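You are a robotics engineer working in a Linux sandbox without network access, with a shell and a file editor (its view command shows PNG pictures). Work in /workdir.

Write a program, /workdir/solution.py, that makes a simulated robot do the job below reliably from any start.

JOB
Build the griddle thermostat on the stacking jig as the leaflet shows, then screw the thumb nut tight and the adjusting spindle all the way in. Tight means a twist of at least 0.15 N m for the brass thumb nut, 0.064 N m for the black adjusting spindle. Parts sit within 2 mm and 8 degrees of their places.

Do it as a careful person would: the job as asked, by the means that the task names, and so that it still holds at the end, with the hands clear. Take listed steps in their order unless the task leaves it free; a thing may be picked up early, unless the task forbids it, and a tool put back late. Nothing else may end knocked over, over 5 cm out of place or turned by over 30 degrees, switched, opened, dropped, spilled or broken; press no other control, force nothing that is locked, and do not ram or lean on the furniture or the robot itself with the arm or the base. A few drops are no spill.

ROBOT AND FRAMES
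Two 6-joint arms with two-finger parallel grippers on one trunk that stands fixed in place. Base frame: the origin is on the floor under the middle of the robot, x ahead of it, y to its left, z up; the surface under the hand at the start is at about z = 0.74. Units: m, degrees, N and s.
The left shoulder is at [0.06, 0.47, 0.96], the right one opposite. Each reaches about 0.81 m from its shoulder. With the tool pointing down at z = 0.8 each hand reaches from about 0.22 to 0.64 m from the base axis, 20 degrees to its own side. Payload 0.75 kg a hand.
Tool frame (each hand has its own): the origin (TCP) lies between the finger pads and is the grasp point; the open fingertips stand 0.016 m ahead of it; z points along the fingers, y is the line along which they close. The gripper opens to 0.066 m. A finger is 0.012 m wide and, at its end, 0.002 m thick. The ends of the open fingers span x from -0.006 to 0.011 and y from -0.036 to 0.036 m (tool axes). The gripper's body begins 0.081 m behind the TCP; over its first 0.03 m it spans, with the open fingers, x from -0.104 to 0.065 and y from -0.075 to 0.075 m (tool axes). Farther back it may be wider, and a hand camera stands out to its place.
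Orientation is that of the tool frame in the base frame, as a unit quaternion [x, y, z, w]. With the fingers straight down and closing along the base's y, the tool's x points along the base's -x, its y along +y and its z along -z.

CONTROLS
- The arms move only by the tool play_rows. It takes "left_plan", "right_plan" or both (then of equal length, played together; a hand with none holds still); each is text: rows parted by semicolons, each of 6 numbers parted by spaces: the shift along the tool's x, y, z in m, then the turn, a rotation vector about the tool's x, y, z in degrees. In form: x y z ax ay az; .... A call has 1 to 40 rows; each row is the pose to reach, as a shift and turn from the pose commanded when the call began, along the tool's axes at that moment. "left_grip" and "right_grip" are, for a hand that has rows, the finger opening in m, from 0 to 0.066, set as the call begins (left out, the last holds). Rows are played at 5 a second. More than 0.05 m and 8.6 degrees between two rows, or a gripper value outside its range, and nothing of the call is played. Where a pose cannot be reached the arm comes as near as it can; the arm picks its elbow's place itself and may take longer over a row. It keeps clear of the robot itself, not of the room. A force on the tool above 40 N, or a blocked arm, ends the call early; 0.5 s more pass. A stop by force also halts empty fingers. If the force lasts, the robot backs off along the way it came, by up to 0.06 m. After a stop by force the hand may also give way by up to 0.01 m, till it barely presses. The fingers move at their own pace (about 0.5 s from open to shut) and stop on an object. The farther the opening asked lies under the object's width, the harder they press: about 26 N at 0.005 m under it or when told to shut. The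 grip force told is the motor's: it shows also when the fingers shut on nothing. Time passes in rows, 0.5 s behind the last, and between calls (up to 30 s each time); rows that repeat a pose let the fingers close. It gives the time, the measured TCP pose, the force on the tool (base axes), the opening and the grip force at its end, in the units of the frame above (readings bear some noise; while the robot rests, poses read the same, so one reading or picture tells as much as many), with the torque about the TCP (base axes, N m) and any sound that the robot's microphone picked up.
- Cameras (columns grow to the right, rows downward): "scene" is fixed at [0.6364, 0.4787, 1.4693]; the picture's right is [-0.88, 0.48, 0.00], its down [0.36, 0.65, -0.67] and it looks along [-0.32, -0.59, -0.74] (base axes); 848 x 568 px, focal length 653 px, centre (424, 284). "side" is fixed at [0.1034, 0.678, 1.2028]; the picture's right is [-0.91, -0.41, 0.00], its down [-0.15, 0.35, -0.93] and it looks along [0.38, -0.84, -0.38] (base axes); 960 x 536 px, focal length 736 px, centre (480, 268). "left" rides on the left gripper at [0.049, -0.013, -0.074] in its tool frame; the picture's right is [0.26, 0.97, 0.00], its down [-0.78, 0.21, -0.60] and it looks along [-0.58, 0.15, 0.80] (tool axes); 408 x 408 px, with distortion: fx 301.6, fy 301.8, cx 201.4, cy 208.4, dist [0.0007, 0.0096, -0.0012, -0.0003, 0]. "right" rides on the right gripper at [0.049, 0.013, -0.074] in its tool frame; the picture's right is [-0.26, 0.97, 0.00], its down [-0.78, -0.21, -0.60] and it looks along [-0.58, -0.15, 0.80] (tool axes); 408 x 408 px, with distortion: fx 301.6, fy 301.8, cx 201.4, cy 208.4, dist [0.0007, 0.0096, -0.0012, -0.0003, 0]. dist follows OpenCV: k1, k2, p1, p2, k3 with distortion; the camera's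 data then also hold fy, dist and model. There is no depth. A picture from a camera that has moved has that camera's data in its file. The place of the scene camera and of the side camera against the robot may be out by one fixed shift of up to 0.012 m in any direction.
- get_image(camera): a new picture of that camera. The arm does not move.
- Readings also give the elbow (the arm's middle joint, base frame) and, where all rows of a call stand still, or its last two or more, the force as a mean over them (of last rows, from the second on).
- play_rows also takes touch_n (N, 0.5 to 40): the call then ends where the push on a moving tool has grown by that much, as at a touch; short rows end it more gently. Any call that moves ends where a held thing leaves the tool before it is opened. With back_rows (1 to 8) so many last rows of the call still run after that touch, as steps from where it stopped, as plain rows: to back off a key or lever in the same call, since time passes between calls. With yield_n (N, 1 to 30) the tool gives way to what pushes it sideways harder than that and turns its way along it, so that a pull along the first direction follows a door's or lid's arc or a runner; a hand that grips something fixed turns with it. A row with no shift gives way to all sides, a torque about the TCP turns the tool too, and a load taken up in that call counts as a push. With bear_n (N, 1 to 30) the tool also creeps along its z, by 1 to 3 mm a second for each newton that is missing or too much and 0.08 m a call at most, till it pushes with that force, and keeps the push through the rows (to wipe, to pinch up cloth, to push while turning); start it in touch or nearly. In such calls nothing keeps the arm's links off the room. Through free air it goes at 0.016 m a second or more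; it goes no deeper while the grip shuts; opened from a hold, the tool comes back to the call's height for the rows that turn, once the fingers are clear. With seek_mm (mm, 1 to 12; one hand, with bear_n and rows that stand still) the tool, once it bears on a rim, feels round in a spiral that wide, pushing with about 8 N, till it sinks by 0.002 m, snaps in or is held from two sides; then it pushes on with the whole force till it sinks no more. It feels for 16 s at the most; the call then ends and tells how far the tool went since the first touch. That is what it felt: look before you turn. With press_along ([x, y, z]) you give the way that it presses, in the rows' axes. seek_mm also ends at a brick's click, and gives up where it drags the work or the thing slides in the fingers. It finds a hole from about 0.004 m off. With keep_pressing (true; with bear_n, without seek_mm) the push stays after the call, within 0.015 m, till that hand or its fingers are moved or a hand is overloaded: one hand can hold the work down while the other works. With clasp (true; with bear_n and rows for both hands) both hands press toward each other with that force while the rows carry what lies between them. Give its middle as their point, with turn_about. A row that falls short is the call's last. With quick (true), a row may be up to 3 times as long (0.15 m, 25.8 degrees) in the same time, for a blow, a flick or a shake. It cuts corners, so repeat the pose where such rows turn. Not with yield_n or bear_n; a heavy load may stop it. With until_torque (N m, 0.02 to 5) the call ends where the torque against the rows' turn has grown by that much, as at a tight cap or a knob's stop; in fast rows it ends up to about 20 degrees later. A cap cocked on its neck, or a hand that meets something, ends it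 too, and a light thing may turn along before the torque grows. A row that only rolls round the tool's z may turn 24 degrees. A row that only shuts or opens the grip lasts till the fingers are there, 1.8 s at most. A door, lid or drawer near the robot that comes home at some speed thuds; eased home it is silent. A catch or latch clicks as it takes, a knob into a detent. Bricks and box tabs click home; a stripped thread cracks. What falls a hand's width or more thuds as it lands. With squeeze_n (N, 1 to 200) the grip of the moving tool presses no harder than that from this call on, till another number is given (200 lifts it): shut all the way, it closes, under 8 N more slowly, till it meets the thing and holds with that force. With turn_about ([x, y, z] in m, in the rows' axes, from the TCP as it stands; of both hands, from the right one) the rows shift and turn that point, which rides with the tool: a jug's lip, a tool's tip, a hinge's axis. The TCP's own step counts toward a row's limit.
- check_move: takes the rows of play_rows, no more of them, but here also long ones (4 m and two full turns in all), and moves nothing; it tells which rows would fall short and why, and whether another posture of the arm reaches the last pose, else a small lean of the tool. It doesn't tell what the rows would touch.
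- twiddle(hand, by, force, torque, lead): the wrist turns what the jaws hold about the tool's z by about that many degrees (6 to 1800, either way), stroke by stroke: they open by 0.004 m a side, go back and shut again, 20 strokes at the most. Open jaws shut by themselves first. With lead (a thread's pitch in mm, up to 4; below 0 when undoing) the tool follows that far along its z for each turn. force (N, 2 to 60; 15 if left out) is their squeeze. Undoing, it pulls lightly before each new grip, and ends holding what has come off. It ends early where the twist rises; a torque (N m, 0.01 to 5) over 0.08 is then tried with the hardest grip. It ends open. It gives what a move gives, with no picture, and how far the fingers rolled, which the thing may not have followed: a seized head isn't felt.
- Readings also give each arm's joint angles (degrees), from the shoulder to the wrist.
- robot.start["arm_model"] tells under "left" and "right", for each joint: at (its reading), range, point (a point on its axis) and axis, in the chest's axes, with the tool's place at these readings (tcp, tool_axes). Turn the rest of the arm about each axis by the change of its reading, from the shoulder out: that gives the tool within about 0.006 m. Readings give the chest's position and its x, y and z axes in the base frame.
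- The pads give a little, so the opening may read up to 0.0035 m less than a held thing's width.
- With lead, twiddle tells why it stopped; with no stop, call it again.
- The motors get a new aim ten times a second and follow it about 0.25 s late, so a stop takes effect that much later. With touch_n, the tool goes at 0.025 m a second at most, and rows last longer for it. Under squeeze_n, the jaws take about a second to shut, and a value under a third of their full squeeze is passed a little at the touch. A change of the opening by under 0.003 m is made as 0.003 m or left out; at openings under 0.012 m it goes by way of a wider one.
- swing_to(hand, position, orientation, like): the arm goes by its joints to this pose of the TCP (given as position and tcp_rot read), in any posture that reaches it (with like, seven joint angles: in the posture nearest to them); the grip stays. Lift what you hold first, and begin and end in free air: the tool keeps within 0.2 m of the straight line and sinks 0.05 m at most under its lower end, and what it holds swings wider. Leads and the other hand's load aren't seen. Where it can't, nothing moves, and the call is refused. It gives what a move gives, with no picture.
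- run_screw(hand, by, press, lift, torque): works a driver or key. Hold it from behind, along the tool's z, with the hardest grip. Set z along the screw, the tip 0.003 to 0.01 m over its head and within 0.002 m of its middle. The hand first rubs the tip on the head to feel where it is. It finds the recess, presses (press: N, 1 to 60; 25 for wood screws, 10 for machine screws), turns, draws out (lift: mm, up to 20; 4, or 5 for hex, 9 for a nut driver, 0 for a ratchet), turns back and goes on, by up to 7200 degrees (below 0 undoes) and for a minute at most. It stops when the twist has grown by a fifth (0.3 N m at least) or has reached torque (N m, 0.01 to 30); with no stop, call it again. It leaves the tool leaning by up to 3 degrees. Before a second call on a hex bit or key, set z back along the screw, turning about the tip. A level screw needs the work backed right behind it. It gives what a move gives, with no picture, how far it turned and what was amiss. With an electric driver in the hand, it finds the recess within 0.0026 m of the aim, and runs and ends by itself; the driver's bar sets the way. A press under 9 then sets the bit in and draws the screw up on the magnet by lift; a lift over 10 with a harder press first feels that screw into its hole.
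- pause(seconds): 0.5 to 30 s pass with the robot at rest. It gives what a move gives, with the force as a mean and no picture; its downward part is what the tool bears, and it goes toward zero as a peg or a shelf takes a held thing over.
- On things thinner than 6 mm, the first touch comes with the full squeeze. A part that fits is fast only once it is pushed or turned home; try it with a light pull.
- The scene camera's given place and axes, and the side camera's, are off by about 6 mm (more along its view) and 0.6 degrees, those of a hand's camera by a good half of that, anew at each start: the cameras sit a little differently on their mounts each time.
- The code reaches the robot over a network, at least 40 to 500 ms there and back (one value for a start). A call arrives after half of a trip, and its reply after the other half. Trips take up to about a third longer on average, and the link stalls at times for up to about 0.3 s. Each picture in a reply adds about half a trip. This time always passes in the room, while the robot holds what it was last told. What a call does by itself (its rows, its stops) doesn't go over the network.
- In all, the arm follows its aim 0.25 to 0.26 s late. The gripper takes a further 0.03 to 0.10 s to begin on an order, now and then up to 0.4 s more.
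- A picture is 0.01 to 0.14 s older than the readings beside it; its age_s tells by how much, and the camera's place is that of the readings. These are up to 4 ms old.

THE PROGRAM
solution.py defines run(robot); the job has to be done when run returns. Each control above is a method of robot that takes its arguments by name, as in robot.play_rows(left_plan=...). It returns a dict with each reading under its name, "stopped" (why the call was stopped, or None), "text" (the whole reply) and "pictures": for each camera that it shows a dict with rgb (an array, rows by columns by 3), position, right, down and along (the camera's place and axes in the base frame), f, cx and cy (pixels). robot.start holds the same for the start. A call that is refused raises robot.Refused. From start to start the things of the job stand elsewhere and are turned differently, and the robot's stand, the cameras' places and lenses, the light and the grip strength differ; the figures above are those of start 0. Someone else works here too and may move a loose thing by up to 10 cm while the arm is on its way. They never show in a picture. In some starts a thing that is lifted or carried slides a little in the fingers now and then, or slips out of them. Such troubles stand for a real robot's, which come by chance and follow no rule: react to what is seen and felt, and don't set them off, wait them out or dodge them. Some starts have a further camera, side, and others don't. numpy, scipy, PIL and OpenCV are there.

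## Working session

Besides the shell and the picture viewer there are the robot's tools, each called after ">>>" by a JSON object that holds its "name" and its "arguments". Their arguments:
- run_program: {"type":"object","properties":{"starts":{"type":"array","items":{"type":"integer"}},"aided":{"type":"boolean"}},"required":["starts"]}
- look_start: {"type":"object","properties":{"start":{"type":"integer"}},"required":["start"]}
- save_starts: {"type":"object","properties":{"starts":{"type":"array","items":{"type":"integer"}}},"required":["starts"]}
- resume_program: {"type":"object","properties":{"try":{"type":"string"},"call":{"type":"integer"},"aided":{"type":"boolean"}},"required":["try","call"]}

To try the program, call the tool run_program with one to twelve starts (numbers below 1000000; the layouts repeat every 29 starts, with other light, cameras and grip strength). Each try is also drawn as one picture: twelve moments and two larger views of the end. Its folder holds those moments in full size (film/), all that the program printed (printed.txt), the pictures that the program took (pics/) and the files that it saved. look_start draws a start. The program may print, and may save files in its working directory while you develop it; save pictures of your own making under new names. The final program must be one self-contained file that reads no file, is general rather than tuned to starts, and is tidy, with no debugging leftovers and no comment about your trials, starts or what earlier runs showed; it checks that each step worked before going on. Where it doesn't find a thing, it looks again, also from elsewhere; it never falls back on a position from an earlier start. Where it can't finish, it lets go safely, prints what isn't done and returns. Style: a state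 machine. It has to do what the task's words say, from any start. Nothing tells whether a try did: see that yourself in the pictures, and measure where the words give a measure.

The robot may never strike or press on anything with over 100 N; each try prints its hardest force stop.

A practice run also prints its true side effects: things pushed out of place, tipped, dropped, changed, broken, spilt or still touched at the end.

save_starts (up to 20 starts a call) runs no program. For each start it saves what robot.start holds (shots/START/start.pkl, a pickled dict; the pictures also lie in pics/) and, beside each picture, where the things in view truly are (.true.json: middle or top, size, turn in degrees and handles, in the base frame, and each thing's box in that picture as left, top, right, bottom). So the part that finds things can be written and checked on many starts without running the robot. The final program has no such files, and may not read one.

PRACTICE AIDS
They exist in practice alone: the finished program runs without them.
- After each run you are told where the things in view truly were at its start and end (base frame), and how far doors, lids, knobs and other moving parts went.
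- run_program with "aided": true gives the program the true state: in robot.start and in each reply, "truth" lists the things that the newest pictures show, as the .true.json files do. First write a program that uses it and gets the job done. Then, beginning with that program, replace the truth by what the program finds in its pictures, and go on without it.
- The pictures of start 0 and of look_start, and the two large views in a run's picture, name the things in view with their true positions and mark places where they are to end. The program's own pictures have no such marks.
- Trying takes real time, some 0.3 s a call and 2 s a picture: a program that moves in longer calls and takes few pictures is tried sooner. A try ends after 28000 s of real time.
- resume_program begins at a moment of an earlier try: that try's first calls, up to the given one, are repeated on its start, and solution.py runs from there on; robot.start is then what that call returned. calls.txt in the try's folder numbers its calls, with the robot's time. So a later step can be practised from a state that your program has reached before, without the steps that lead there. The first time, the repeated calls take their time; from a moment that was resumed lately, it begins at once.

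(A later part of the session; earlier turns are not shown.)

```bash
cd /workdir && cat src/a_base.py src/b_shape.py src/c_view.py
```

```text
import itertools

import cv2
import numpy as np
from scipy.spatial import ConvexHull
from scipy.spatial.transform import Rotation

MM = 0.001
DEG = np.pi / 180
UP = np.array([0.0, 0.0, 1.0])
TABLE_Z = 0.74


# ---------------------------------------------------------------- poses

def rot_x(a):
    c, s = np.cos(a), np.sin(a)
    return np.array([[1, 0, 0], [0, c, -s], [0, s, c]])


def rot_y(a):
    c, s = np.cos(a), np.sin(a)
    return np.array([[c, 0, s], [0, 1, 0], [-s, 0, c]])


def rot_z(a):
    c, s = np.cos(a), np.sin(a)
    return np.array([[c, -s, 0], [s, c, 0], [0, 0, 1]])


def rot_exp(w):
    return cv2.Rodrigues(np.array(w, float))[0]


def rot_log(R):
    return Rotation.from_matrix(R).as_rotvec()


def cross(a, b):
    a, b = np.asarray(a), np.asarray(b)
    return np.stack([a[..., 1] * b[..., 2] - a[..., 2] * b[..., 1],
                     a[..., 2] * b[..., 0] - a[..., 0] * b[..., 2],
                     a[..., 0] * b[..., 1] - a[..., 1] * b[..., 0]], -1)


def norm(v):
    return np.sqrt(np.sum(np.square(v), -1))


def unit(v):
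    return v / (norm(v)[..., None] + 1e-12)


def wrap(a):
    return (a + np.pi) % (2 * np.pi) - np.pi


def pose(p=(0, 0, 0), R=np.eye(3)):
    T = np.eye(4)
    T[:3, :3], T[:3, 3] = R, p
    return T


def inv(T):
    return pose(-T[:3, :3].T @ T[:3, 3], T[:3, :3].T)


def apply(T, P):
    return np.asarray(P) @ T[:3, :3].T + T[:3, 3]


def shifted(T, d):
    return pose(T[:3, 3] + d, T[:3, :3])


def nudged(T, d):
    """T shifted by d[:3] and turned about its own origin by d[3:], in the outer frame's axes."""
    return pose(T[:3, 3] + d[:3], rot_exp(d[3:]) @ T[:3, :3])


def gap(A, B):
    """The nudge that takes pose B to pose A."""
    return np.r_[A[:3, 3] - B[:3, 3], rot_log(A[:3, :3] @ B[:3, :3].T)]


def turned_about(T, centre, R):
    return pose(centre + R @ (T[:3, 3] - centre), R @ T[:3, :3])


def yaw_of(T):
    return np.arctan2(T[1, 0], T[0, 0])


def tilt_of(T):
    return np.arccos(np.clip(T[2, 2], -1, 1))


def skew(v):
    return np.array([[0, -v[2], v[1]], [v[2], 0, -v[0]], [-v[1], v[0], 0]])
# ---------------------------------------------------------------- solid shapes

class Block:
    """A box, given by its spans in mm. With other spans for its top, it tapers."""

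    def __init__(self, x, y, z, stuff, top=None):
        spans = ((x, y), top or (x, y))
        self.corner = np.array([[[[spans[k][0][i], spans[k][1][j], z[k]] for k in (0, 1)]
                                 for j in (0, 1)] for i in (0, 1)]) * MM
        self.stuff = stuff
        self.sides = [np.take(self.corner, end, axis) for axis in range(3) for end in (0, 1)]
        N = unit(np.array([cross(f[1, 1] - f[0, 0], f[0, 1] - f[1, 0]) for f in self.sides]) / MM ** 2)
        middles = np.array([f.mean((0, 1)) for f in self.sides])
        self.N = N * np.sign(np.sum(N * (middles - middles.mean(0)), 1))[:, None]
        self.d = np.sum(self.N * middles, 1)

    def depth(self, P):
        """How far points lie outside (negative inside)."""
        d = P @ self.N.T - self.d
        d = np.maximum(d[..., ::2], d[..., 1::2])
        return norm(np.maximum(d, 0)) + np.minimum(d.max(-1), 0)

    def span(self, P, D):
        """Where the rays P + t D enter and leave."""
        rate = D @ self.N.T
        t = (self.d - P @ self.N.T) / np.where(np.abs(rate) < 1e-9, 1e-9, rate)
        return np.where(rate <= -1e-9, t, -9).max(-1), np.where(rate > -1e-9, t, 9).min(-1)

    def edges(self, step):
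        """Per edge: points, and the normals of the two faces that meet there."""
        for (i, j), a, b in itertools.product(((0, 1), (0, 2), (1, 2)), (0, 1), (0, 1)):
            start, end = np.take(self.sides[2 * i + a], b, j - 1)
            n = int(norm(end - start) / step + 0.63)
            P = start + (end - start) * (np.arange(n)[:, None] + 0.5) / max(n, 1)
            yield P, np.tile(self.N[2 * i + a], (n, 1)), np.tile(self.N[2 * j + b], (n, 1))

    def faces(self, step):
        for f, N in zip(self.sides, self.N):
            n, m = (int(norm(d).max() / step + 0.99) for d in (f[1] - f[0], f[:, 1] - f[:, 0]))
            u, v = ((np.arange(k)[:, None] + 0.5) / k for k in (n, m))
            rows = f[0] + (f[1] - f[0]) * u[:, None]
            P = (rows[:, :1] + (rows[:, 1:] - rows[:, :1]) * v).reshape(-1, 3)
            yield P, np.tile(N, (len(P), 1))


class Rod:
    """An upright cylinder or blunt cone, given in mm. As a bore it is cut out of a shape."""

    def __init__(self, d, z, stuff=None, at=(0, 0)):
        self.r0, self.r1 = np.broadcast_to(d, 2) * MM / 2
        self.z0, self.z1 = np.array(z) * MM
        self.at = np.array(at) * MM
        self.stuff = stuff

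    def radius(self, z):
        return self.r0 + (self.r1 - self.r0) * np.clip((z - self.z0) / (self.z1 - self.z0), 0, 1)

    def depth(self, P):
        z = P[..., 2]
        a, b = norm(P[..., :2] - self.at) - self.radius(z), np.maximum(self.z0 - z, z - self.z1)
        return np.hypot(np.maximum(a, 0), np.maximum(b, 0)) + np.minimum(np.maximum(a, b), 0)

    def span(self, P, D, radius=None):
        r = radius or min(self.r0, self.r1) * 0.7 + max(self.r0, self.r1) * 0.3
        x, y = P[:, 0] - self.at[0], P[:, 1] - self.at[1]
        a = D[:, 0] ** 2 + D[:, 1] ** 2 + 1e-12
        b = x * D[:, 0] + y * D[:, 1]
        root = np.sqrt(np.maximum(b * b - a * (x * x + y * y - r * r), 0))
        dz = np.where(np.abs(D[:, 2]) < 1e-9, 1e-9, D[:, 2])
        t0, t1 = (self.z0 - P[:, 2]) / dz, (self.z1 - P[:, 2]) / dz
        return np.maximum((-b - root) / a, np.minimum(t0, t1)), np.minimum((-b + root) / a, np.maximum(t0, t1))

    def circle(self, r, z, step):
        n = max(6, int(2 * np.pi * r / step + 0.63))
        a = (np.arange(n) + 0.5) * 2 * np.pi / n
        out = np.stack([np.cos(a), np.sin(a), 0 * a], 1)
        return np.r_[self.at, z] + out * r, out

    def edges(self, step):
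        for r, z, s in ((self.r0, self.z0, -1), (self.r1, self.z1, 1)):
            P, out = self.circle(r, z, step)
            yield P, out, np.tile(s * UP, (len(P), 1))

    def levels(self, step):
        n = int((self.z1 - self.z0) / step + 0.63)
        return self.z0 + (self.z1 - self.z0) * (np.arange(n) + 0.5) / max(n, 1)

    def faces(self, step):
        for z in self.levels(step):
            yield self.circle(self.radius(z), z, step)
        for r, z, s in ((self.r0, self.z0, -1), (self.r1, self.z1, 1)):
            for ring in np.arange(r - min(step, r) * 0.55, 0, -step * 0.8):
                P = self.circle(ring, z, step)[0]
                yield P, np.tile(s * UP, (len(P), 1))


class Shape:
    """Blocks and rods less bores, with sample points on the edges and faces."""

    def __init__(self, solids, bores=(), marks=(), step=1.3):
        self.solids, self.bores, self.step = solids, bores, step * MM
        found = [self._edge(*e, s.stuff, 1) for s in solids for e in s.edges(self.step)]
        found += [self._edge(*e, None, -1) for b in bores for e in b.edges(self.step)]
        for mark in marks:
            P, out = mark.circle(mark.r1, mark.z1, self.step)
            found.append((P, cross(UP, out), out, np.tile(UP, (len(P), 1)), np.ones(len(P))))
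        self.P, self.T, self.N1, self.N2, self.W = (np.concatenate(c) for c in zip(*found))
        self.flanks = [(s.at, z, s.radius(z), (s.r1 - s.r0) / (s.z1 - s.z0))
                       for s in solids if isinstance(s, Rod) for z in s.levels(self.step)]
        self.flanks = [np.array(c) for c in zip(*self.flanks)]
        skin = [(P, N, np.full(len(P), s.stuff)) for s in solids for P, N in s.faces(1.6 * self.step)]
        P, N, stuff = (np.concatenate(c) for c in zip(*skin))
        keep = (self.depth(P + 0.2 * MM * N) > 0) & (self.depth(P - 0.2 * MM * N) < 0)
        for mark in marks:
            keep &= mark.depth(P) > MM
        self.skin, self.skin_normal, self.skin_stuff = P[keep], N[keep], stuff[keep]
        self.hull = self.P[ConvexHull(self.P).vertices]
        self.centre = (self.P.min(0) + self.P.max(0)) / 2
        self.reach = norm(self.P - self.centre).max()

    def _edge(self, P, A, B, stuff, side):
        """Keeps the samples of a primitive's edge that are an edge of the whole shape."""
        A = A * side
        filled = sum(self.depth(P + 0.12 * MM * (i * A + j * B)) < 0 for i in (-1, 1) for j in (-1, 1))
        keep = (filled == 1) | (filled == 3)
        weight = np.where(filled == 1, 1.0, 0.25)
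        B = np.where((filled == 3)[:, None], -B, B)
        return P[keep], unit(cross(A, B))[keep], A[keep], B[keep], weight[keep]

    def depth(self, P, bored=True):
        d = np.min([s.depth(P) for s in self.solids], 0)
        for b in self.bores if bored else ():
            d = np.maximum(d, -b.depth(P))
        return d

    def hides(self, P, eye):
        """Which of the points are hidden from the eye by this shape, all in its own frame."""
        D = unit(eye - P)
        hidden = np.zeros(len(P), bool)
        near = np.flatnonzero(norm(cross(self.centre - P, D)) < self.reach)
        if len(near):
            P, D = P[near], D[near]
            holes = [b.span(P, D, max(b.r0, b.r1)) for b in self.bores]
            for s in self.solids:
                a, b = s.span(P, D)
                a = np.maximum(a, 0)
                hit = b - a > 0.25 * MM
                for c, d in holes:
                    hit &= (c > a + 0.25 * MM) | (d < b - 0.25 * MM)
                hidden[near] |= hit
        return hidden

    def outline(self, eye, up):
        """Edge samples as seen from the eye: points, tangents, weights and outward directions."""
        D = unit(eye - self.P)
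        a, b = np.sum(D * self.N1, 1), np.sum(D * self.N2, 1)
        P, T, out = self.P, self.T, (self.N1 + self.N2) * ((a > 0) != (b > 0))[:, None]
        W = self.W * np.where(np.minimum(self.N1 @ up, self.N2 @ up) < -0.8, 0.12, 1)
        keep = (a > 0) | (b > 0)
        if self.flanks:
            at, z, r, slope = self.flanks
            to_eye = eye[:2] - at
            c = (r + slope * (eye[2] - z)) / (norm(to_eye) + 1e-9)
            for s in (-1, 1):
                ang = np.arctan2(to_eye[:, 1], to_eye[:, 0]) + s * np.arccos(np.clip(c, -1, 1))
                radial = np.c_[np.cos(ang), np.sin(ang), 0 * ang]
                Q = np.c_[at, z] + radial * r[:, None]
                P, T = np.r_[P, Q], np.r_[T, unit(UP + radial * slope[:, None])]
                W, out = np.r_[W, np.ones(len(Q))], np.r_[out, radial]
                keep = np.r_[keep, np.abs(c) < 0.95]
        return P, T, W, out, keep
# ---------------------------------------------------------------- pictures and edge fitting

TO_OPPONENT = np.array([[0.33, 0.42, 0.25], [0.8, -0.8, 0.0], [0.3, 0.3, -0.6]], np.float32)
WAYS = 8
PIXEL_MIDDLE = 0.0


class View:
    """One picture, free of distortion, with the pose T of its camera."""

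    def __init__(self, pic):
        self.f, self.c = pic['f'], np.array([pic['cx'], pic['cy']], float)
        rgb = np.ascontiguousarray(pic['rgb'][..., :3])
        self.h, self.w = rgb.shape[:2]
        if pic.get('dist') is not None:
            K = np.array([[self.f, 0, self.c[0]], [0, pic['fy'], self.c[1]], [0, 0, 1]])
            plain = np.array([[self.f, 0, self.c[0]], [0, self.f, self.c[1]], [0, 0, 1]])
            maps = cv2.initUndistortRectifyMap(K, np.array(pic['dist']), None, plain, (self.w, self.h), cv2.CV_32FC1)
            rgb = cv2.remap(rgb, *maps, cv2.INTER_CUBIC, borderMode=cv2.BORDER_REPLICATE)
        self.c = self.c - PIXEL_MIDDLE
        self.rgb = rgb
        u, _, vt = np.linalg.svd(np.array([pic['right'], pic['down'], pic['along']]).T)
        self.T = pose(pic['position'], u @ vt)
        self.free = np.ones((self.h, self.w), bool)
        self._img = self._ways = None

    @property
    def img(self):
        if self._img is None:
            self._img = cv2.GaussianBlur(self.rgb.astype(np.float32) @ TO_OPPONENT.T, (0, 0), 0.6)
        return self._img

    @property
    def ways(self):
        """For each of a few directions, how clear an edge runs across it at each pixel (0 to 1)."""
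        if self._ways is None:
            gx, gy = (cv2.Sobel(self.img, cv2.CV_32F, *d, scale=0.125) for d in ((1, 0), (0, 1)))
            xx, xy, yy = (gx * gx).sum(2), (gx * gy).sum(2), (gy * gy).sum(2)
            total = xx + yy + 1e-6
            strength = total / (total + 36) * self.free
            self._ways = np.empty((WAYS, self.h, self.w), np.float32)
            for k in range(WAYS):
                c, s = np.cos(k * np.pi / WAYS), np.sin(k * np.pi / WAYS)
                self._ways[k] = strength * ((c * c * xx + 2 * c * s * xy + s * s * yy) / total) ** 4
        return self._ways

    def forget(self):
        self._img = self._ways = None

    def project(self, P):
        C = (P - self.T[:3, 3]) @ self.T[:3, :3]
        return C[..., :2] / np.maximum(C[..., 2:], 1e-4) * self.f + self.c

    def ray(self, uv):
        xy = (np.asarray(uv, float) - self.c) / self.f
        return unit(np.concatenate([xy, np.ones_like(xy[..., :1])], -1) @ self.T[:3, :3].T)

    def on_plane(self, uv, z):
        D = self.ray(uv)
        return self.T[:3, 3] + D * ((z - self.T[2, 3]) / np.minimum(D[..., 2], -1e-3))[..., None]

    def shows(self, uv, margin=2):
        ok = (uv >= margin).all(-1) & (uv[..., 0] < self.w - 1 - margin) & (uv[..., 1] < self.h - 1 - margin)
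        at = np.where(ok[..., None], uv + 0.5, 0).astype(int)
        return ok & self.free[at[..., 1], at[..., 0]]


class Trace:
    """The edges that a shape at pose T shows in a view."""

    def __init__(self, view, shape, T, others=(), every=1):
        eye = view.T[:3, 3]
        own_eye = apply(inv(T), eye)
        P, tangent, weight, out, keep = shape.outline(own_eye, T[2, :3])
        index = np.flatnonzero(keep)[::every]
        index = index[view.shows(view.project(apply(T, P[index])))]
        index = index[~shape.hides(P[index] + 0.15 * MM * unit(own_eye - P[index]), own_eye)]
        for other, place in others:
            to_other = inv(place)
            index = index[~other.hides(apply(to_other @ T, P[index]), apply(to_other, eye))]
        self.view, self.index = view, index
        self.own, self.own_tangent, self.own_out, self.weight = P[index], tangent[index], out[index], weight[index]
        self.place(T)

    def place(self, T):
        view = self.view
        self.P = apply(T, self.own)
        self.uv = view.project(self.P)
        along = view.project(self.P + 0.1 * MM * self.own_tangent @ T[:3, :3].T) - self.uv
        self.length = norm(along) / (0.1 * MM)
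        self.normal = unit(along) @ np.array([[0, 1], [-1, 0]])

    def measure(self, spread):
        """Looks across each edge sample for the picture's edge: offsets in pixels, and trust in them."""
        view = self.view
        if not len(self.uv):
            return np.zeros(0), np.zeros(0)
        step = 0.5 if spread < 2.1 else 1.0
        s = np.arange(-np.ceil(2.2 * spread + 1.5), np.ceil(2.2 * spread + 1.5) + 0.1, step)
        at = (self.uv[:, None] + self.normal[:, None] * s[:, None]).astype(np.float32)
        side = (self.normal[:, None] @ np.array([[0, 0.9], [-0.9, 0]])).astype(np.float32)
        profile = sum(cv2.remap(view.img, at + k * side, None, cv2.INTER_LINEAR, borderMode=cv2.BORDER_REPLICATE)
                      for k in (-1, 0, 1)) / 3
        slope = norm(profile[:, 2:] - profile[:, :-2]) / (2 * step)
        a, b, c = slope[:, :-2], slope[:, 1:-1], slope[:, 2:]
        peak = (b >= a) & (b > c) & view.shows(at[:, 2:-2], 1)
        where = s[2:-2] + step * np.clip(0.5 * (a - c) / np.minimum(a - 2 * b + c, -1e-6), -0.5, 0.5)
        odds = peak * b * b / (b * b + 36) * np.exp(-0.5 * (where / spread) ** 2)
        total = odds.sum(1) + 1e-9
        offset = (odds * where).sum(1) / total
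        scatter = (odds * (where - offset[:, None]) ** 2).sum(1) / total
        self.match = odds.max(1)
        return offset, self.weight * total / (total + 0.25) / (1 + 4 * scatter / spread ** 2)

    def slopes(self):
        """Pixels across the edge for each metre that a sample moves, in the base frame."""
        view = self.view
        C = (self.P - view.T[:3, 3]) @ view.T[:3, :3]
        g = np.c_[self.normal, -np.sum(self.normal * C[:, :2], 1) / C[:, 2]] * (view.f / C[:, 2:])
        return g @ view.T[:3, :3].T

    def jacobian(self, centre):
        """Pixels across the edge for a nudge of the shape about this centre."""
        g = self.slopes()
        return np.c_[g, cross(self.P - centre, g)]


def best_shift(traces, reach):
    """The shift of the traced edges in their picture that matches best, and the match (0 to 1)."""
    view = traces[0].view
    uv, normal, weight = (np.concatenate([getattr(t, n) for t in traces]) for n in ('uv', 'normal', 'weight'))
    if len(uv) < 8:
        return np.zeros(2), 0.0
    ways = np.pad(view.ways, ((0, 0), (reach, reach + 1), (reach, reach + 1)), constant_values=0.1)
    way = np.round(np.arctan2(normal[:, 1], normal[:, 0]) / np.pi * WAYS).astype(int) % WAYS
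    score = np.zeros((2 * reach + 1, 2 * reach + 1), np.float32)
    for (u, v), k, w in zip((uv + 0.5).astype(int), way, weight):
        score += w * ways[k, v:v + 2 * reach + 1, u:u + 2 * reach + 1]
    score = cv2.GaussianBlur(score, (0, 0), 1.0)
    v, u = np.unravel_index(score.argmax(), score.shape)
    return np.array([u - reach, v - reach], float), score.max() / weight.sum()
```

```bash
cd /workdir && cat dev/kin.py dev/arm.py dev/geo.py dev/kf.py
```

```text
import numpy as np
from scipy.spatial.transform import Rotation as Rot
SIDE={'left':1,'right':-1}
L1,L2,L3,OFF=0.30588,0.3,0.19975,np.radians(11.31)
LO=np.radians([-175,-104,18,-175,-105,-175]);HI=np.radians([175,70,178,175,126,175])
def Rz(a):c,s=np.cos(a),np.sin(a);return np.array([[c,-s,0],[s,c,0],[0,0,1.]])
def Ry(a):c,s=np.cos(a),np.sin(a);return np.array([[c,0,s],[0,1.,0],[-s,0,c]])
def Rx(a):c,s=np.cos(a),np.sin(a);return np.array([[1.,0,0],[0,c,-s],[0,s,c]])
def sh(h):return np.array([0.06,0.47*SIDE[h],0.96])
def fk(h,q):
    s=SIDE[h];A=Rz(-s*q[0]);e=sh(h)+A@Ry(q[1]+OFF)[:,2]*L1
    B=A@Ry(q[1]+q[2]);w=e+B[:,2]*L2
    R=B@Rz(-s*q[3])@Ry(q[4])@Rz(-s*q[5])
    return w+R[:,2]*L3,R
def ik(h,p,R):
    s=SIDE[h];w=p-R[:,2]*L3-sh(h);az=np.arctan2(w[1],w[0]);r=np.hypot(w[0],w[1]);d=np.linalg.norm(w)
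    c=(d*d-L1*L1-L2*L2)/(2*L1*L2)
    if abs(c)>1:return None
    b=np.arccos(c);a=np.arctan2(r,w[2])-np.arctan2(L2*np.sin(b),L1+L2*np.cos(b))
    q2=a-OFF;q3=b+OFF
    M=(Rz(az)@Ry(q2+q3)).T@R
    q5=np.arccos(np.clip(M[2,2],-1,1));q4=np.arctan2(M[1,2],M[0,2]);q6=np.arctan2(M[2,1],-M[2,0])
    return np.array([-s*az,q2,q3,-s*q4,q5,-s*q6])
def margin(h,p,R):
    q=ik(h,p,R)
    if q is None:return -1
    return np.degrees(min((q-LO).min(),(HI-q).min()))
def orth(M):u,_,vt=np.linalg.svd(M);return u@vt
CAM={'left':(np.array([0.049,-0.013,-0.074]),orth(np.array([[0.26,0.97,0],[-0.78,0.21,-0.6],[-0.58,0.15,0.8]]).T)),
     'right':(np.array([0.049,0.013,-0.074]),orth(np.array([[-0.26,0.97,0],[-0.78,-0.21,-0.6],[-0.58,-0.15,0.8]]).T))}
def look(h,cp,target,rolls=range(0,360,10),pref=None):
    a=target-cp;a=a/np.linalg.norm(a)
    d=np.array([0,0,1.])-a*a[2] if abs(a[2])<0.99 else np.array([1.,0,0])-a*a[0]
    d/=np.linalg.norm(d);Rc0=np.stack([np.cross(d,a),d,a],1);best=None
    for ro in rolls:
        R=Rc0@Rz(np.radians(ro))@CAM[h][1].T;p=cp-R@CAM[h][0];m=margin(h,p,R)
        if m<3:continue
        q=ik(h,p,R)
        sc=min(m,15)-abs(np.degrees(q[3]))*0.05-abs(np.degrees(q[5]))*0.02-max(0,25-np.degrees(q[4]))
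        if best is None or sc>best[0]:best=(sc,p,R,q)
    return best
def jac(h,q):
    p,R=fk(h,q);J=np.zeros((6,6))
    for j in range(6):
        d=q.copy();d[j]+=1e-6;p2,R2=fk(h,d);J[:3,j]=(p2-p)/1e-6;J[3:,j]=Rot.from_matrix(R2@R.T).as_rotvec()/1e-6
    return J
import numpy as np, pickle, time
from kin import *
class Arm:
    def __init__(s,robot,h):
        s.r=robot;s.h=h;s.upd(robot.start);s.cp=s.p.copy();s.cR=s.R.copy();s.log=[]
    def upd(s,o):
        s.o=o;s.p=np.array(o[s.h+'_position']);s.R=Rot.from_quat(o[s.h+'_tcp_rot']).as_matrix()
        s.q=np.radians(np.delete(o[s.h+'_joint angles'],2))
    def rows(s,poses,grip=None,**kw):
        rows=[np.r_[s.cR.T@(p-s.cp),Rot.from_matrix(s.cR.T@R).as_rotvec(degrees=True)] for p,R in poses]
        a={s.h+'_plan':';'.join(' '.join('%.6f'%v for v in r) for r in rows)}
        if grip is not None:a[s.h+'_grip']=grip
        o=s.r.play_rows(**a,**kw);s.upd(o);s.cp,s.cR=poses[-1][0].copy(),poses[-1][1].copy()
        return o
    def show(s,tag=''):
        o=s.o
        print(tag,s.h,s.cp.round(4),'err',((s.p-s.cp)*1000).round(1),Rot.from_matrix(s.R@s.cR.T).as_rotvec(degrees=True).round(2),'F',o[s.h+'_ft_force'],'q',np.degrees(s.q).round(1),o['stopped'] or '',[l for l in o['text'].split('\n') if 'reach' in l] or '')
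    def go(s,p,R,grip=None,step=0.03,hold=0,**kw):
        w=Rot.from_matrix(s.cR.T@R).as_rotvec()
        n=int(max(1,np.ceil(np.linalg.norm(p-s.cp)/step),np.ceil(np.degrees(np.linalg.norm(w))/8)))
        P=[(s.cp+(p-s.cp)*(i+1)/n,s.cR@Rot.from_rotvec(w*(i+1)/n).as_matrix()) for i in range(n)]
        return s.rows(P+[P[-1]]*hold,grip,**kw)
    def goj(s,p,R,grip=None):
        q0=ik(s.h,s.cp,s.cR);q1=ik(s.h,p,R);n=1
        while True:
            P=[(s.cp,s.cR)]+[fk(s.h,q0+(q1-q0)*(i+1)/n) for i in range(n)]
            if all(np.linalg.norm(a[0]-b[0])<0.04 and np.degrees(Rot.from_matrix(a[1].T@b[1]).magnitude())<8 for a,b in zip(P,P[1:])):break
            n+=1
        P=P[1:]
        while P:
            o=s.rows(P[:20],grip);P=P[20:]
        return o
    def snap(s,tag=''):
        o=s.r.get_image(camera=s.h);pic=o['pictures'][s.h]
        s.log.append(dict(tag=tag,h=s.h,pic=pic,p=s.p,R=s.R,q=s.q,cp=s.cp,cR=s.cR,o={k:v for k,v in s.o.items() if k!='pictures'},truth=o.get('truth')))
        return pic
import sys,pickle,glob,json,os,time
sys.path.insert(0,'/workdir/dev')
from plot import *
for f in ('a_base','b_shape','c_view'):exec(open(f'/workdir/src/{f}.py').read())
np.set_printoptions(suppress=True,linewidth=200,precision=2)
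PAR=dict(
 jx0=-44,jx1=80,jw=29,jh=14,pinx=-20,pind=5,pinh=5.5,gx=28,gy=11.6,gd=6,gh=22,sx=7,sy=7,sd=7.4,
 bx0=-28,bx1=64,bw=8,bt=2,bD=20,bh=5.6,bsd=5.8,bsh=44,but=2.4,buw=12,buh=30,blw=8.8,blh=35,
 mx1=50,mw=8,mt=1.2,mD=20,mh=6.5,mpx=44,mpd=7,mph=9,
 sx1=50,sw=8,st=1.0,sD=20,sh=12.4,sx0=-35,stw=5,sth=11,scx=44,scd=7,sch=5,
 cx1=50,cx0=-26,cth=11,cch=4,
 tx1=66,tw=8,tt=2,tD=20,th=6.6,tbx=44,tbd=14.6,tbh=12,tbi=7.5,
 uD=11.8,ud=6.6,uh=26,rD=22,rd=12.4,rh=8,nD=23.6,nd=6.8,nh=13,
 kD=25,kh=12,kl=36,kd=5,kcd=11,kch=6,ktd=4.8,kth=4.5,
 rkx=62,rky=68,rkh=8,rlx=-24,rlx2=14,rlw=2.5,rly=54,rlh=17,rsx=7,
 trx=70,try_=50,trx0=-18,trx1=28,trl0=-40,trl1=-12,tpx=-38,tpy=22,tpd=5,tph=16,tsx=32,tsy=22,tsd=14,tsi=7,tsh=30)
def shapes(p):
    p=type('P',(),p);S={}
    scr=lambda x0,x1,y,z,a,b:[Rod(p.sd,(z-1,z+0.1),at=(x,s*(y-b))) for x in(x0+a,x1-a) for s in(-1,1)]
    S['jig']=lambda:Shape([Block((p.jx0,p.jx1),(-p.jw,p.jw),(-p.jh,0),0),Rod(p.pind,(0,p.pinh),0,(p.pinx,0)),Rod((p.pind,2),(p.pinh,p.pinh+2),0,(p.pinx,0))]+[r for s in(-1,1) for r in(Rod(p.gd,(0,p.gh),0,(p.gx,s*p.gy)),Rod((p.gd,2),(p.gh,p.gh+3),0,(p.gx,s*p.gy)))],marks=scr(p.jx0,p.jx1,p.jw,0,p.sx,p.sy),step=2)
    S['bracket']=lambda:Shape([Block((p.bx0,p.bx1),(-p.bw,p.bw),(0,p.bt),0),Rod(p.bD,(0,p.bt),0),Rod(p.bsd,(p.bt,p.bsh-1),0),Rod((p.bsd,p.bsd-1.5),(p.bsh-1,p.bsh),0),Block((p.bx1-p.but,p.bx1),(-p.buw,p.buw),(0,p.buh),0),Block((p.bx1-p.but,p.bx1),(-p.buw,-p.blw),(p.buh,p.blh),0),Block((p.bx1-p.but,p.bx1),(p.blw,p.buw),(p.buh,p.blh),0)],[Rod(p.bh,(0,p.bt),at=(p.pinx,0))])
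    S['bimetal']=lambda:Shape([Block((0,p.mx1),(-p.mw,p.mw),(0,p.mt),0),Rod(p.mD,(0,p.mt),0),Rod(p.mpd,(p.mt,p.mph),0,(p.mpx,0))],[Rod(p.mh,(0,p.mt))])
    S['brass']=lambda:Shape([Block((0,p.sx1),(-p.sw,p.sw),(0,p.st),0),Rod(p.sD,(0,p.st),0),Block((p.sx0,0),(-p.stw,p.stw),(0,p.st),0),Block((p.sx0,p.sx0+p.st),(-p.stw,p.stw),(p.st,p.sth),0),Rod(p.scd,(p.st,p.sch),0,(p.scx,0))],[Rod(p.sh,(0,p.st))])
    S['copper']=lambda:Shape([Block((0,p.cx1),(-p.sw,p.sw),(0,p.st),0),Rod(p.sD,(0,p.st),0),Block((p.cx0,0),(-p.stw,p.stw),(0,p.st),0),Block((p.cx0,p.cx0+p.st),(-p.stw,p.stw),(p.st,p.cth),0),Rod(p.scd,(-p.cch,0),0,(p.scx,0))],[Rod(p.sh,(0,p.st))])
    S['bridge']=lambda:Shape([Block((0,p.tx1),(-p.tw,p.tw),(0,p.tt),0),Rod(p.tD,(0,p.tt),0),Rod(p.tbd,(p.tt,p.tbh),0,(p.tbx,0))],[Rod(p.th,(0,p.tt)),Rod(p.tbi,(0,p.tbh),at=(p.tbx,0))])
    S['tube']=lambda:Shape([Rod(p.uD,(0,p.uh),0)],[Rod(p.ud,(0,p.uh))])
    S['ring']=lambda:Shape([Rod(p.rD,(0,p.rh),0)],[Rod(p.rd,(0,p.rh))])
    S['nut']=lambda:Shape([Rod(p.nD,(0,p.nh),0)],[Rod(p.nd,(0,p.nh))])
    S['spindle']=lambda:Shape([Rod(p.kD,(p.kl-p.kh,p.kl),0),Rod(p.kcd,(p.kl-p.kh-p.kch,p.kl-p.kh),0),Rod(p.kd,(p.kth,p.kl-p.kh-p.kch),0),Rod(p.ktd,(0,p.kth),0)])
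    S['rack']=lambda:Shape([Block((-p.rkx,p.rkx),(-p.rky,p.rky),(0,p.rkh),0)]+[Block((x-p.rlw,x+p.rlw),(-p.rly,p.rly),(p.rkh,p.rlh),0) for x in(p.rlx,p.rlx2)],marks=scr(-p.rkx,p.rkx,p.rky,p.rkh,p.rsx,p.rsx),step=2.5)
    S['tray']=lambda:Shape([Block((-p.trx,p.trx),(-p.try_,p.try_),(0,p.rkh),0)]+[Block((x-p.rlw,x+p.rlw),(p.trl0,p.trl1),(p.rkh,p.rlh),0) for x in(p.trx0,p.trx1)]+[Rod(p.tpd,(p.rkh,p.tph),0,(p.tpx,p.tpy)),Rod(p.tsd,(p.rkh,p.tsh),0,(p.tsx,p.tsy))],[Rod(p.tsi,(p.rkh,p.tsh),at=(p.tsx,p.tsy))],marks=scr(-p.trx,p.trx,p.try_,p.rkh,p.rsx,p.rsx),step=2.5)
    return S
NAMES={'stud bracket':'bracket','grey bimetal strip':'bimetal','brown ceramic tube':'tube','white ceramic ring':'ring','brass contact spring':'brass','copper contact spring':'copper','steel top bridge':'bridge','brass thumb nut':'nut','black adjusting spindle':'spindle'}
def truth(start):
    th={}
    for f in glob.glob(f'/workdir/shots/{start%29}/pics/*.true.json'):
        for t in json.load(open(f))['things']:
            if t['name'] in NAMES:th[(t['name'],tuple(t['centre']))]=t
    return list(th.values())

def draw(view,items,scale=2,base=None,box=None):
    im=cv2.resize(view.rgb,None,fx=scale,fy=scale,interpolation=cv2.INTER_CUBIC) if base is None else base
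    for k,(sh,T) in enumerate(items):
        t=Trace(view,sh,T,[o for j,o in enumerate(items) if j!=k])
        for u in t.uv:cv2.circle(im,tuple(np.round(((u+0.5)*scale-0.5)*16).astype(int)),12,(255,0,0),-1,cv2.LINE_AA,4)
    if box is not None:
        x,y,r=[int(v*scale) for v in box];im=cv2.copyMakeBorder(im,r,r,r,r,0);x=np.clip(x,0,im.shape[1]-2*r);y=np.clip(y,0,im.shape[0]-2*r);im=im[y:y+2*r,x:x+2*r]
    return im
def finger_mask(rgbs):
    g=np.array([r.max(2) for r in rgbs]);m=(np.percentile(g,85,axis=0)<75).astype(np.uint8)
    m=cv2.morphologyEx(m,cv2.MORPH_OPEN,np.ones((5,5),np.uint8))
    return cv2.dilate(m,np.ones((7,7),np.uint8))==0
def place(sh,t):
    T=pose(R=rot_z(t['yaw']*DEG));c=(sh.P.min(0)+sh.P.max(0))/2
    T[:3,3]=np.array(t['centre'])-T[:3,:3]@c
    return T
from ba import *
sets,par=pickle.load(open('ba3.pkl','rb'))

MASS=None
def frames(h,q):
    s=kin.SIDE[h];A=rot_z(-s*q[0]);o=kin.sh(h);e=o+A@rot_y(q[1]+kin.OFF)[:,2]*kin.L1
    B=A@rot_y(q[1]+q[2]);w=e+B[:,2]*kin.L2;C=B@rot_z(-s*q[3]);D=C@rot_y(q[4]);R=D@rot_z(-s*q[5])
    return np.array([o,o,e,e,w,w]),np.array([-s*UP,A[:,1],A[:,1],-s*B[:,2],C[:,1],-s*D[:,2]]),pose(w+R[:,2]*kin.L3,R)
def torque(h,q):
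    O,A,T=frames(h,q);o,e,w=O[0],O[2],O[4]
    ms=[(0.8,o+(e-o)*0.7,2),(0.7,e+(w-e)*0.6,4),(0.75,apply(T,[0,0,-0.115]),6)]
    return np.array([sum(A[j]@cross(c-O[j],[0,0,-9.81*m]) for m,c,n in ms if j<n) for j in range(6)])
if __name__=='__main__':
  for si,(V,O) in enumerate(sets):
    for h in('left','right'):
        W=[v for v in V if v.l['h']==h]
        Ms=np.array([gap(inv(pose(v.l['p'],v.l['R']))@v.Tr,pose(*kin.CAM[h])) for v in W]);print(si,h,'mount',Ms.mean(0)*[1e3,1e3,1e3,57.3,57.3,57.3],Ms.std(0)*[1e3,1e3,1e3,57.3,57.3,57.3])
        for v in W:v.tau=torque(h,v.l['q']);v.L=np.linalg.cholesky(np.linalg.inv(np.linalg.inv(v.H)+np.diag(np.array([.3*MM]*3+[0.1*DEG]*3)**2))).T
        for mode in(0,1,2,3):
            def pred(x,v):
                q=v.l['q'];d=x[:6]+(mode>0)*x[12:18]*v.tau+(mode==2)*x[18:24]*np.tanh(v.tau/0.05)+(mode==3)*x[18:24]*(q-[0.8,0.7,1,0,1.2,0])
                return frames(h,q+d)[2]@inv(frames(h,q)[2])@v.Tr@pose(x[6:9],rot_exp(x[9:12]))
            res=lambda x:np.concatenate([v.L@gap(pred(x,v),v.T) for v in W]+[x/np.array([3*DEG]*6+[4*MM]*3+[.5*DEG]*3+[1*DEG]*6+[1*DEG]*6)])
            r=least_squares(res,np.zeros(24),loss='soft_l1',x_scale=0.01);x=r.x
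            E=np.array([gap(pred(x,v),v.T) for v in W])
            print(' mode',mode,'cost %.0f'%r.cost,'off',x[:6]/DEG,'mnt',x[6:9]/MM,x[9:12]/DEG,'\n     k',x[12:18]/DEG,x[18:]/DEG,'rms',np.median(np.abs(E),0)*1.48*[1e3,1e3,1e3,57.3,57.3,57.3])
```

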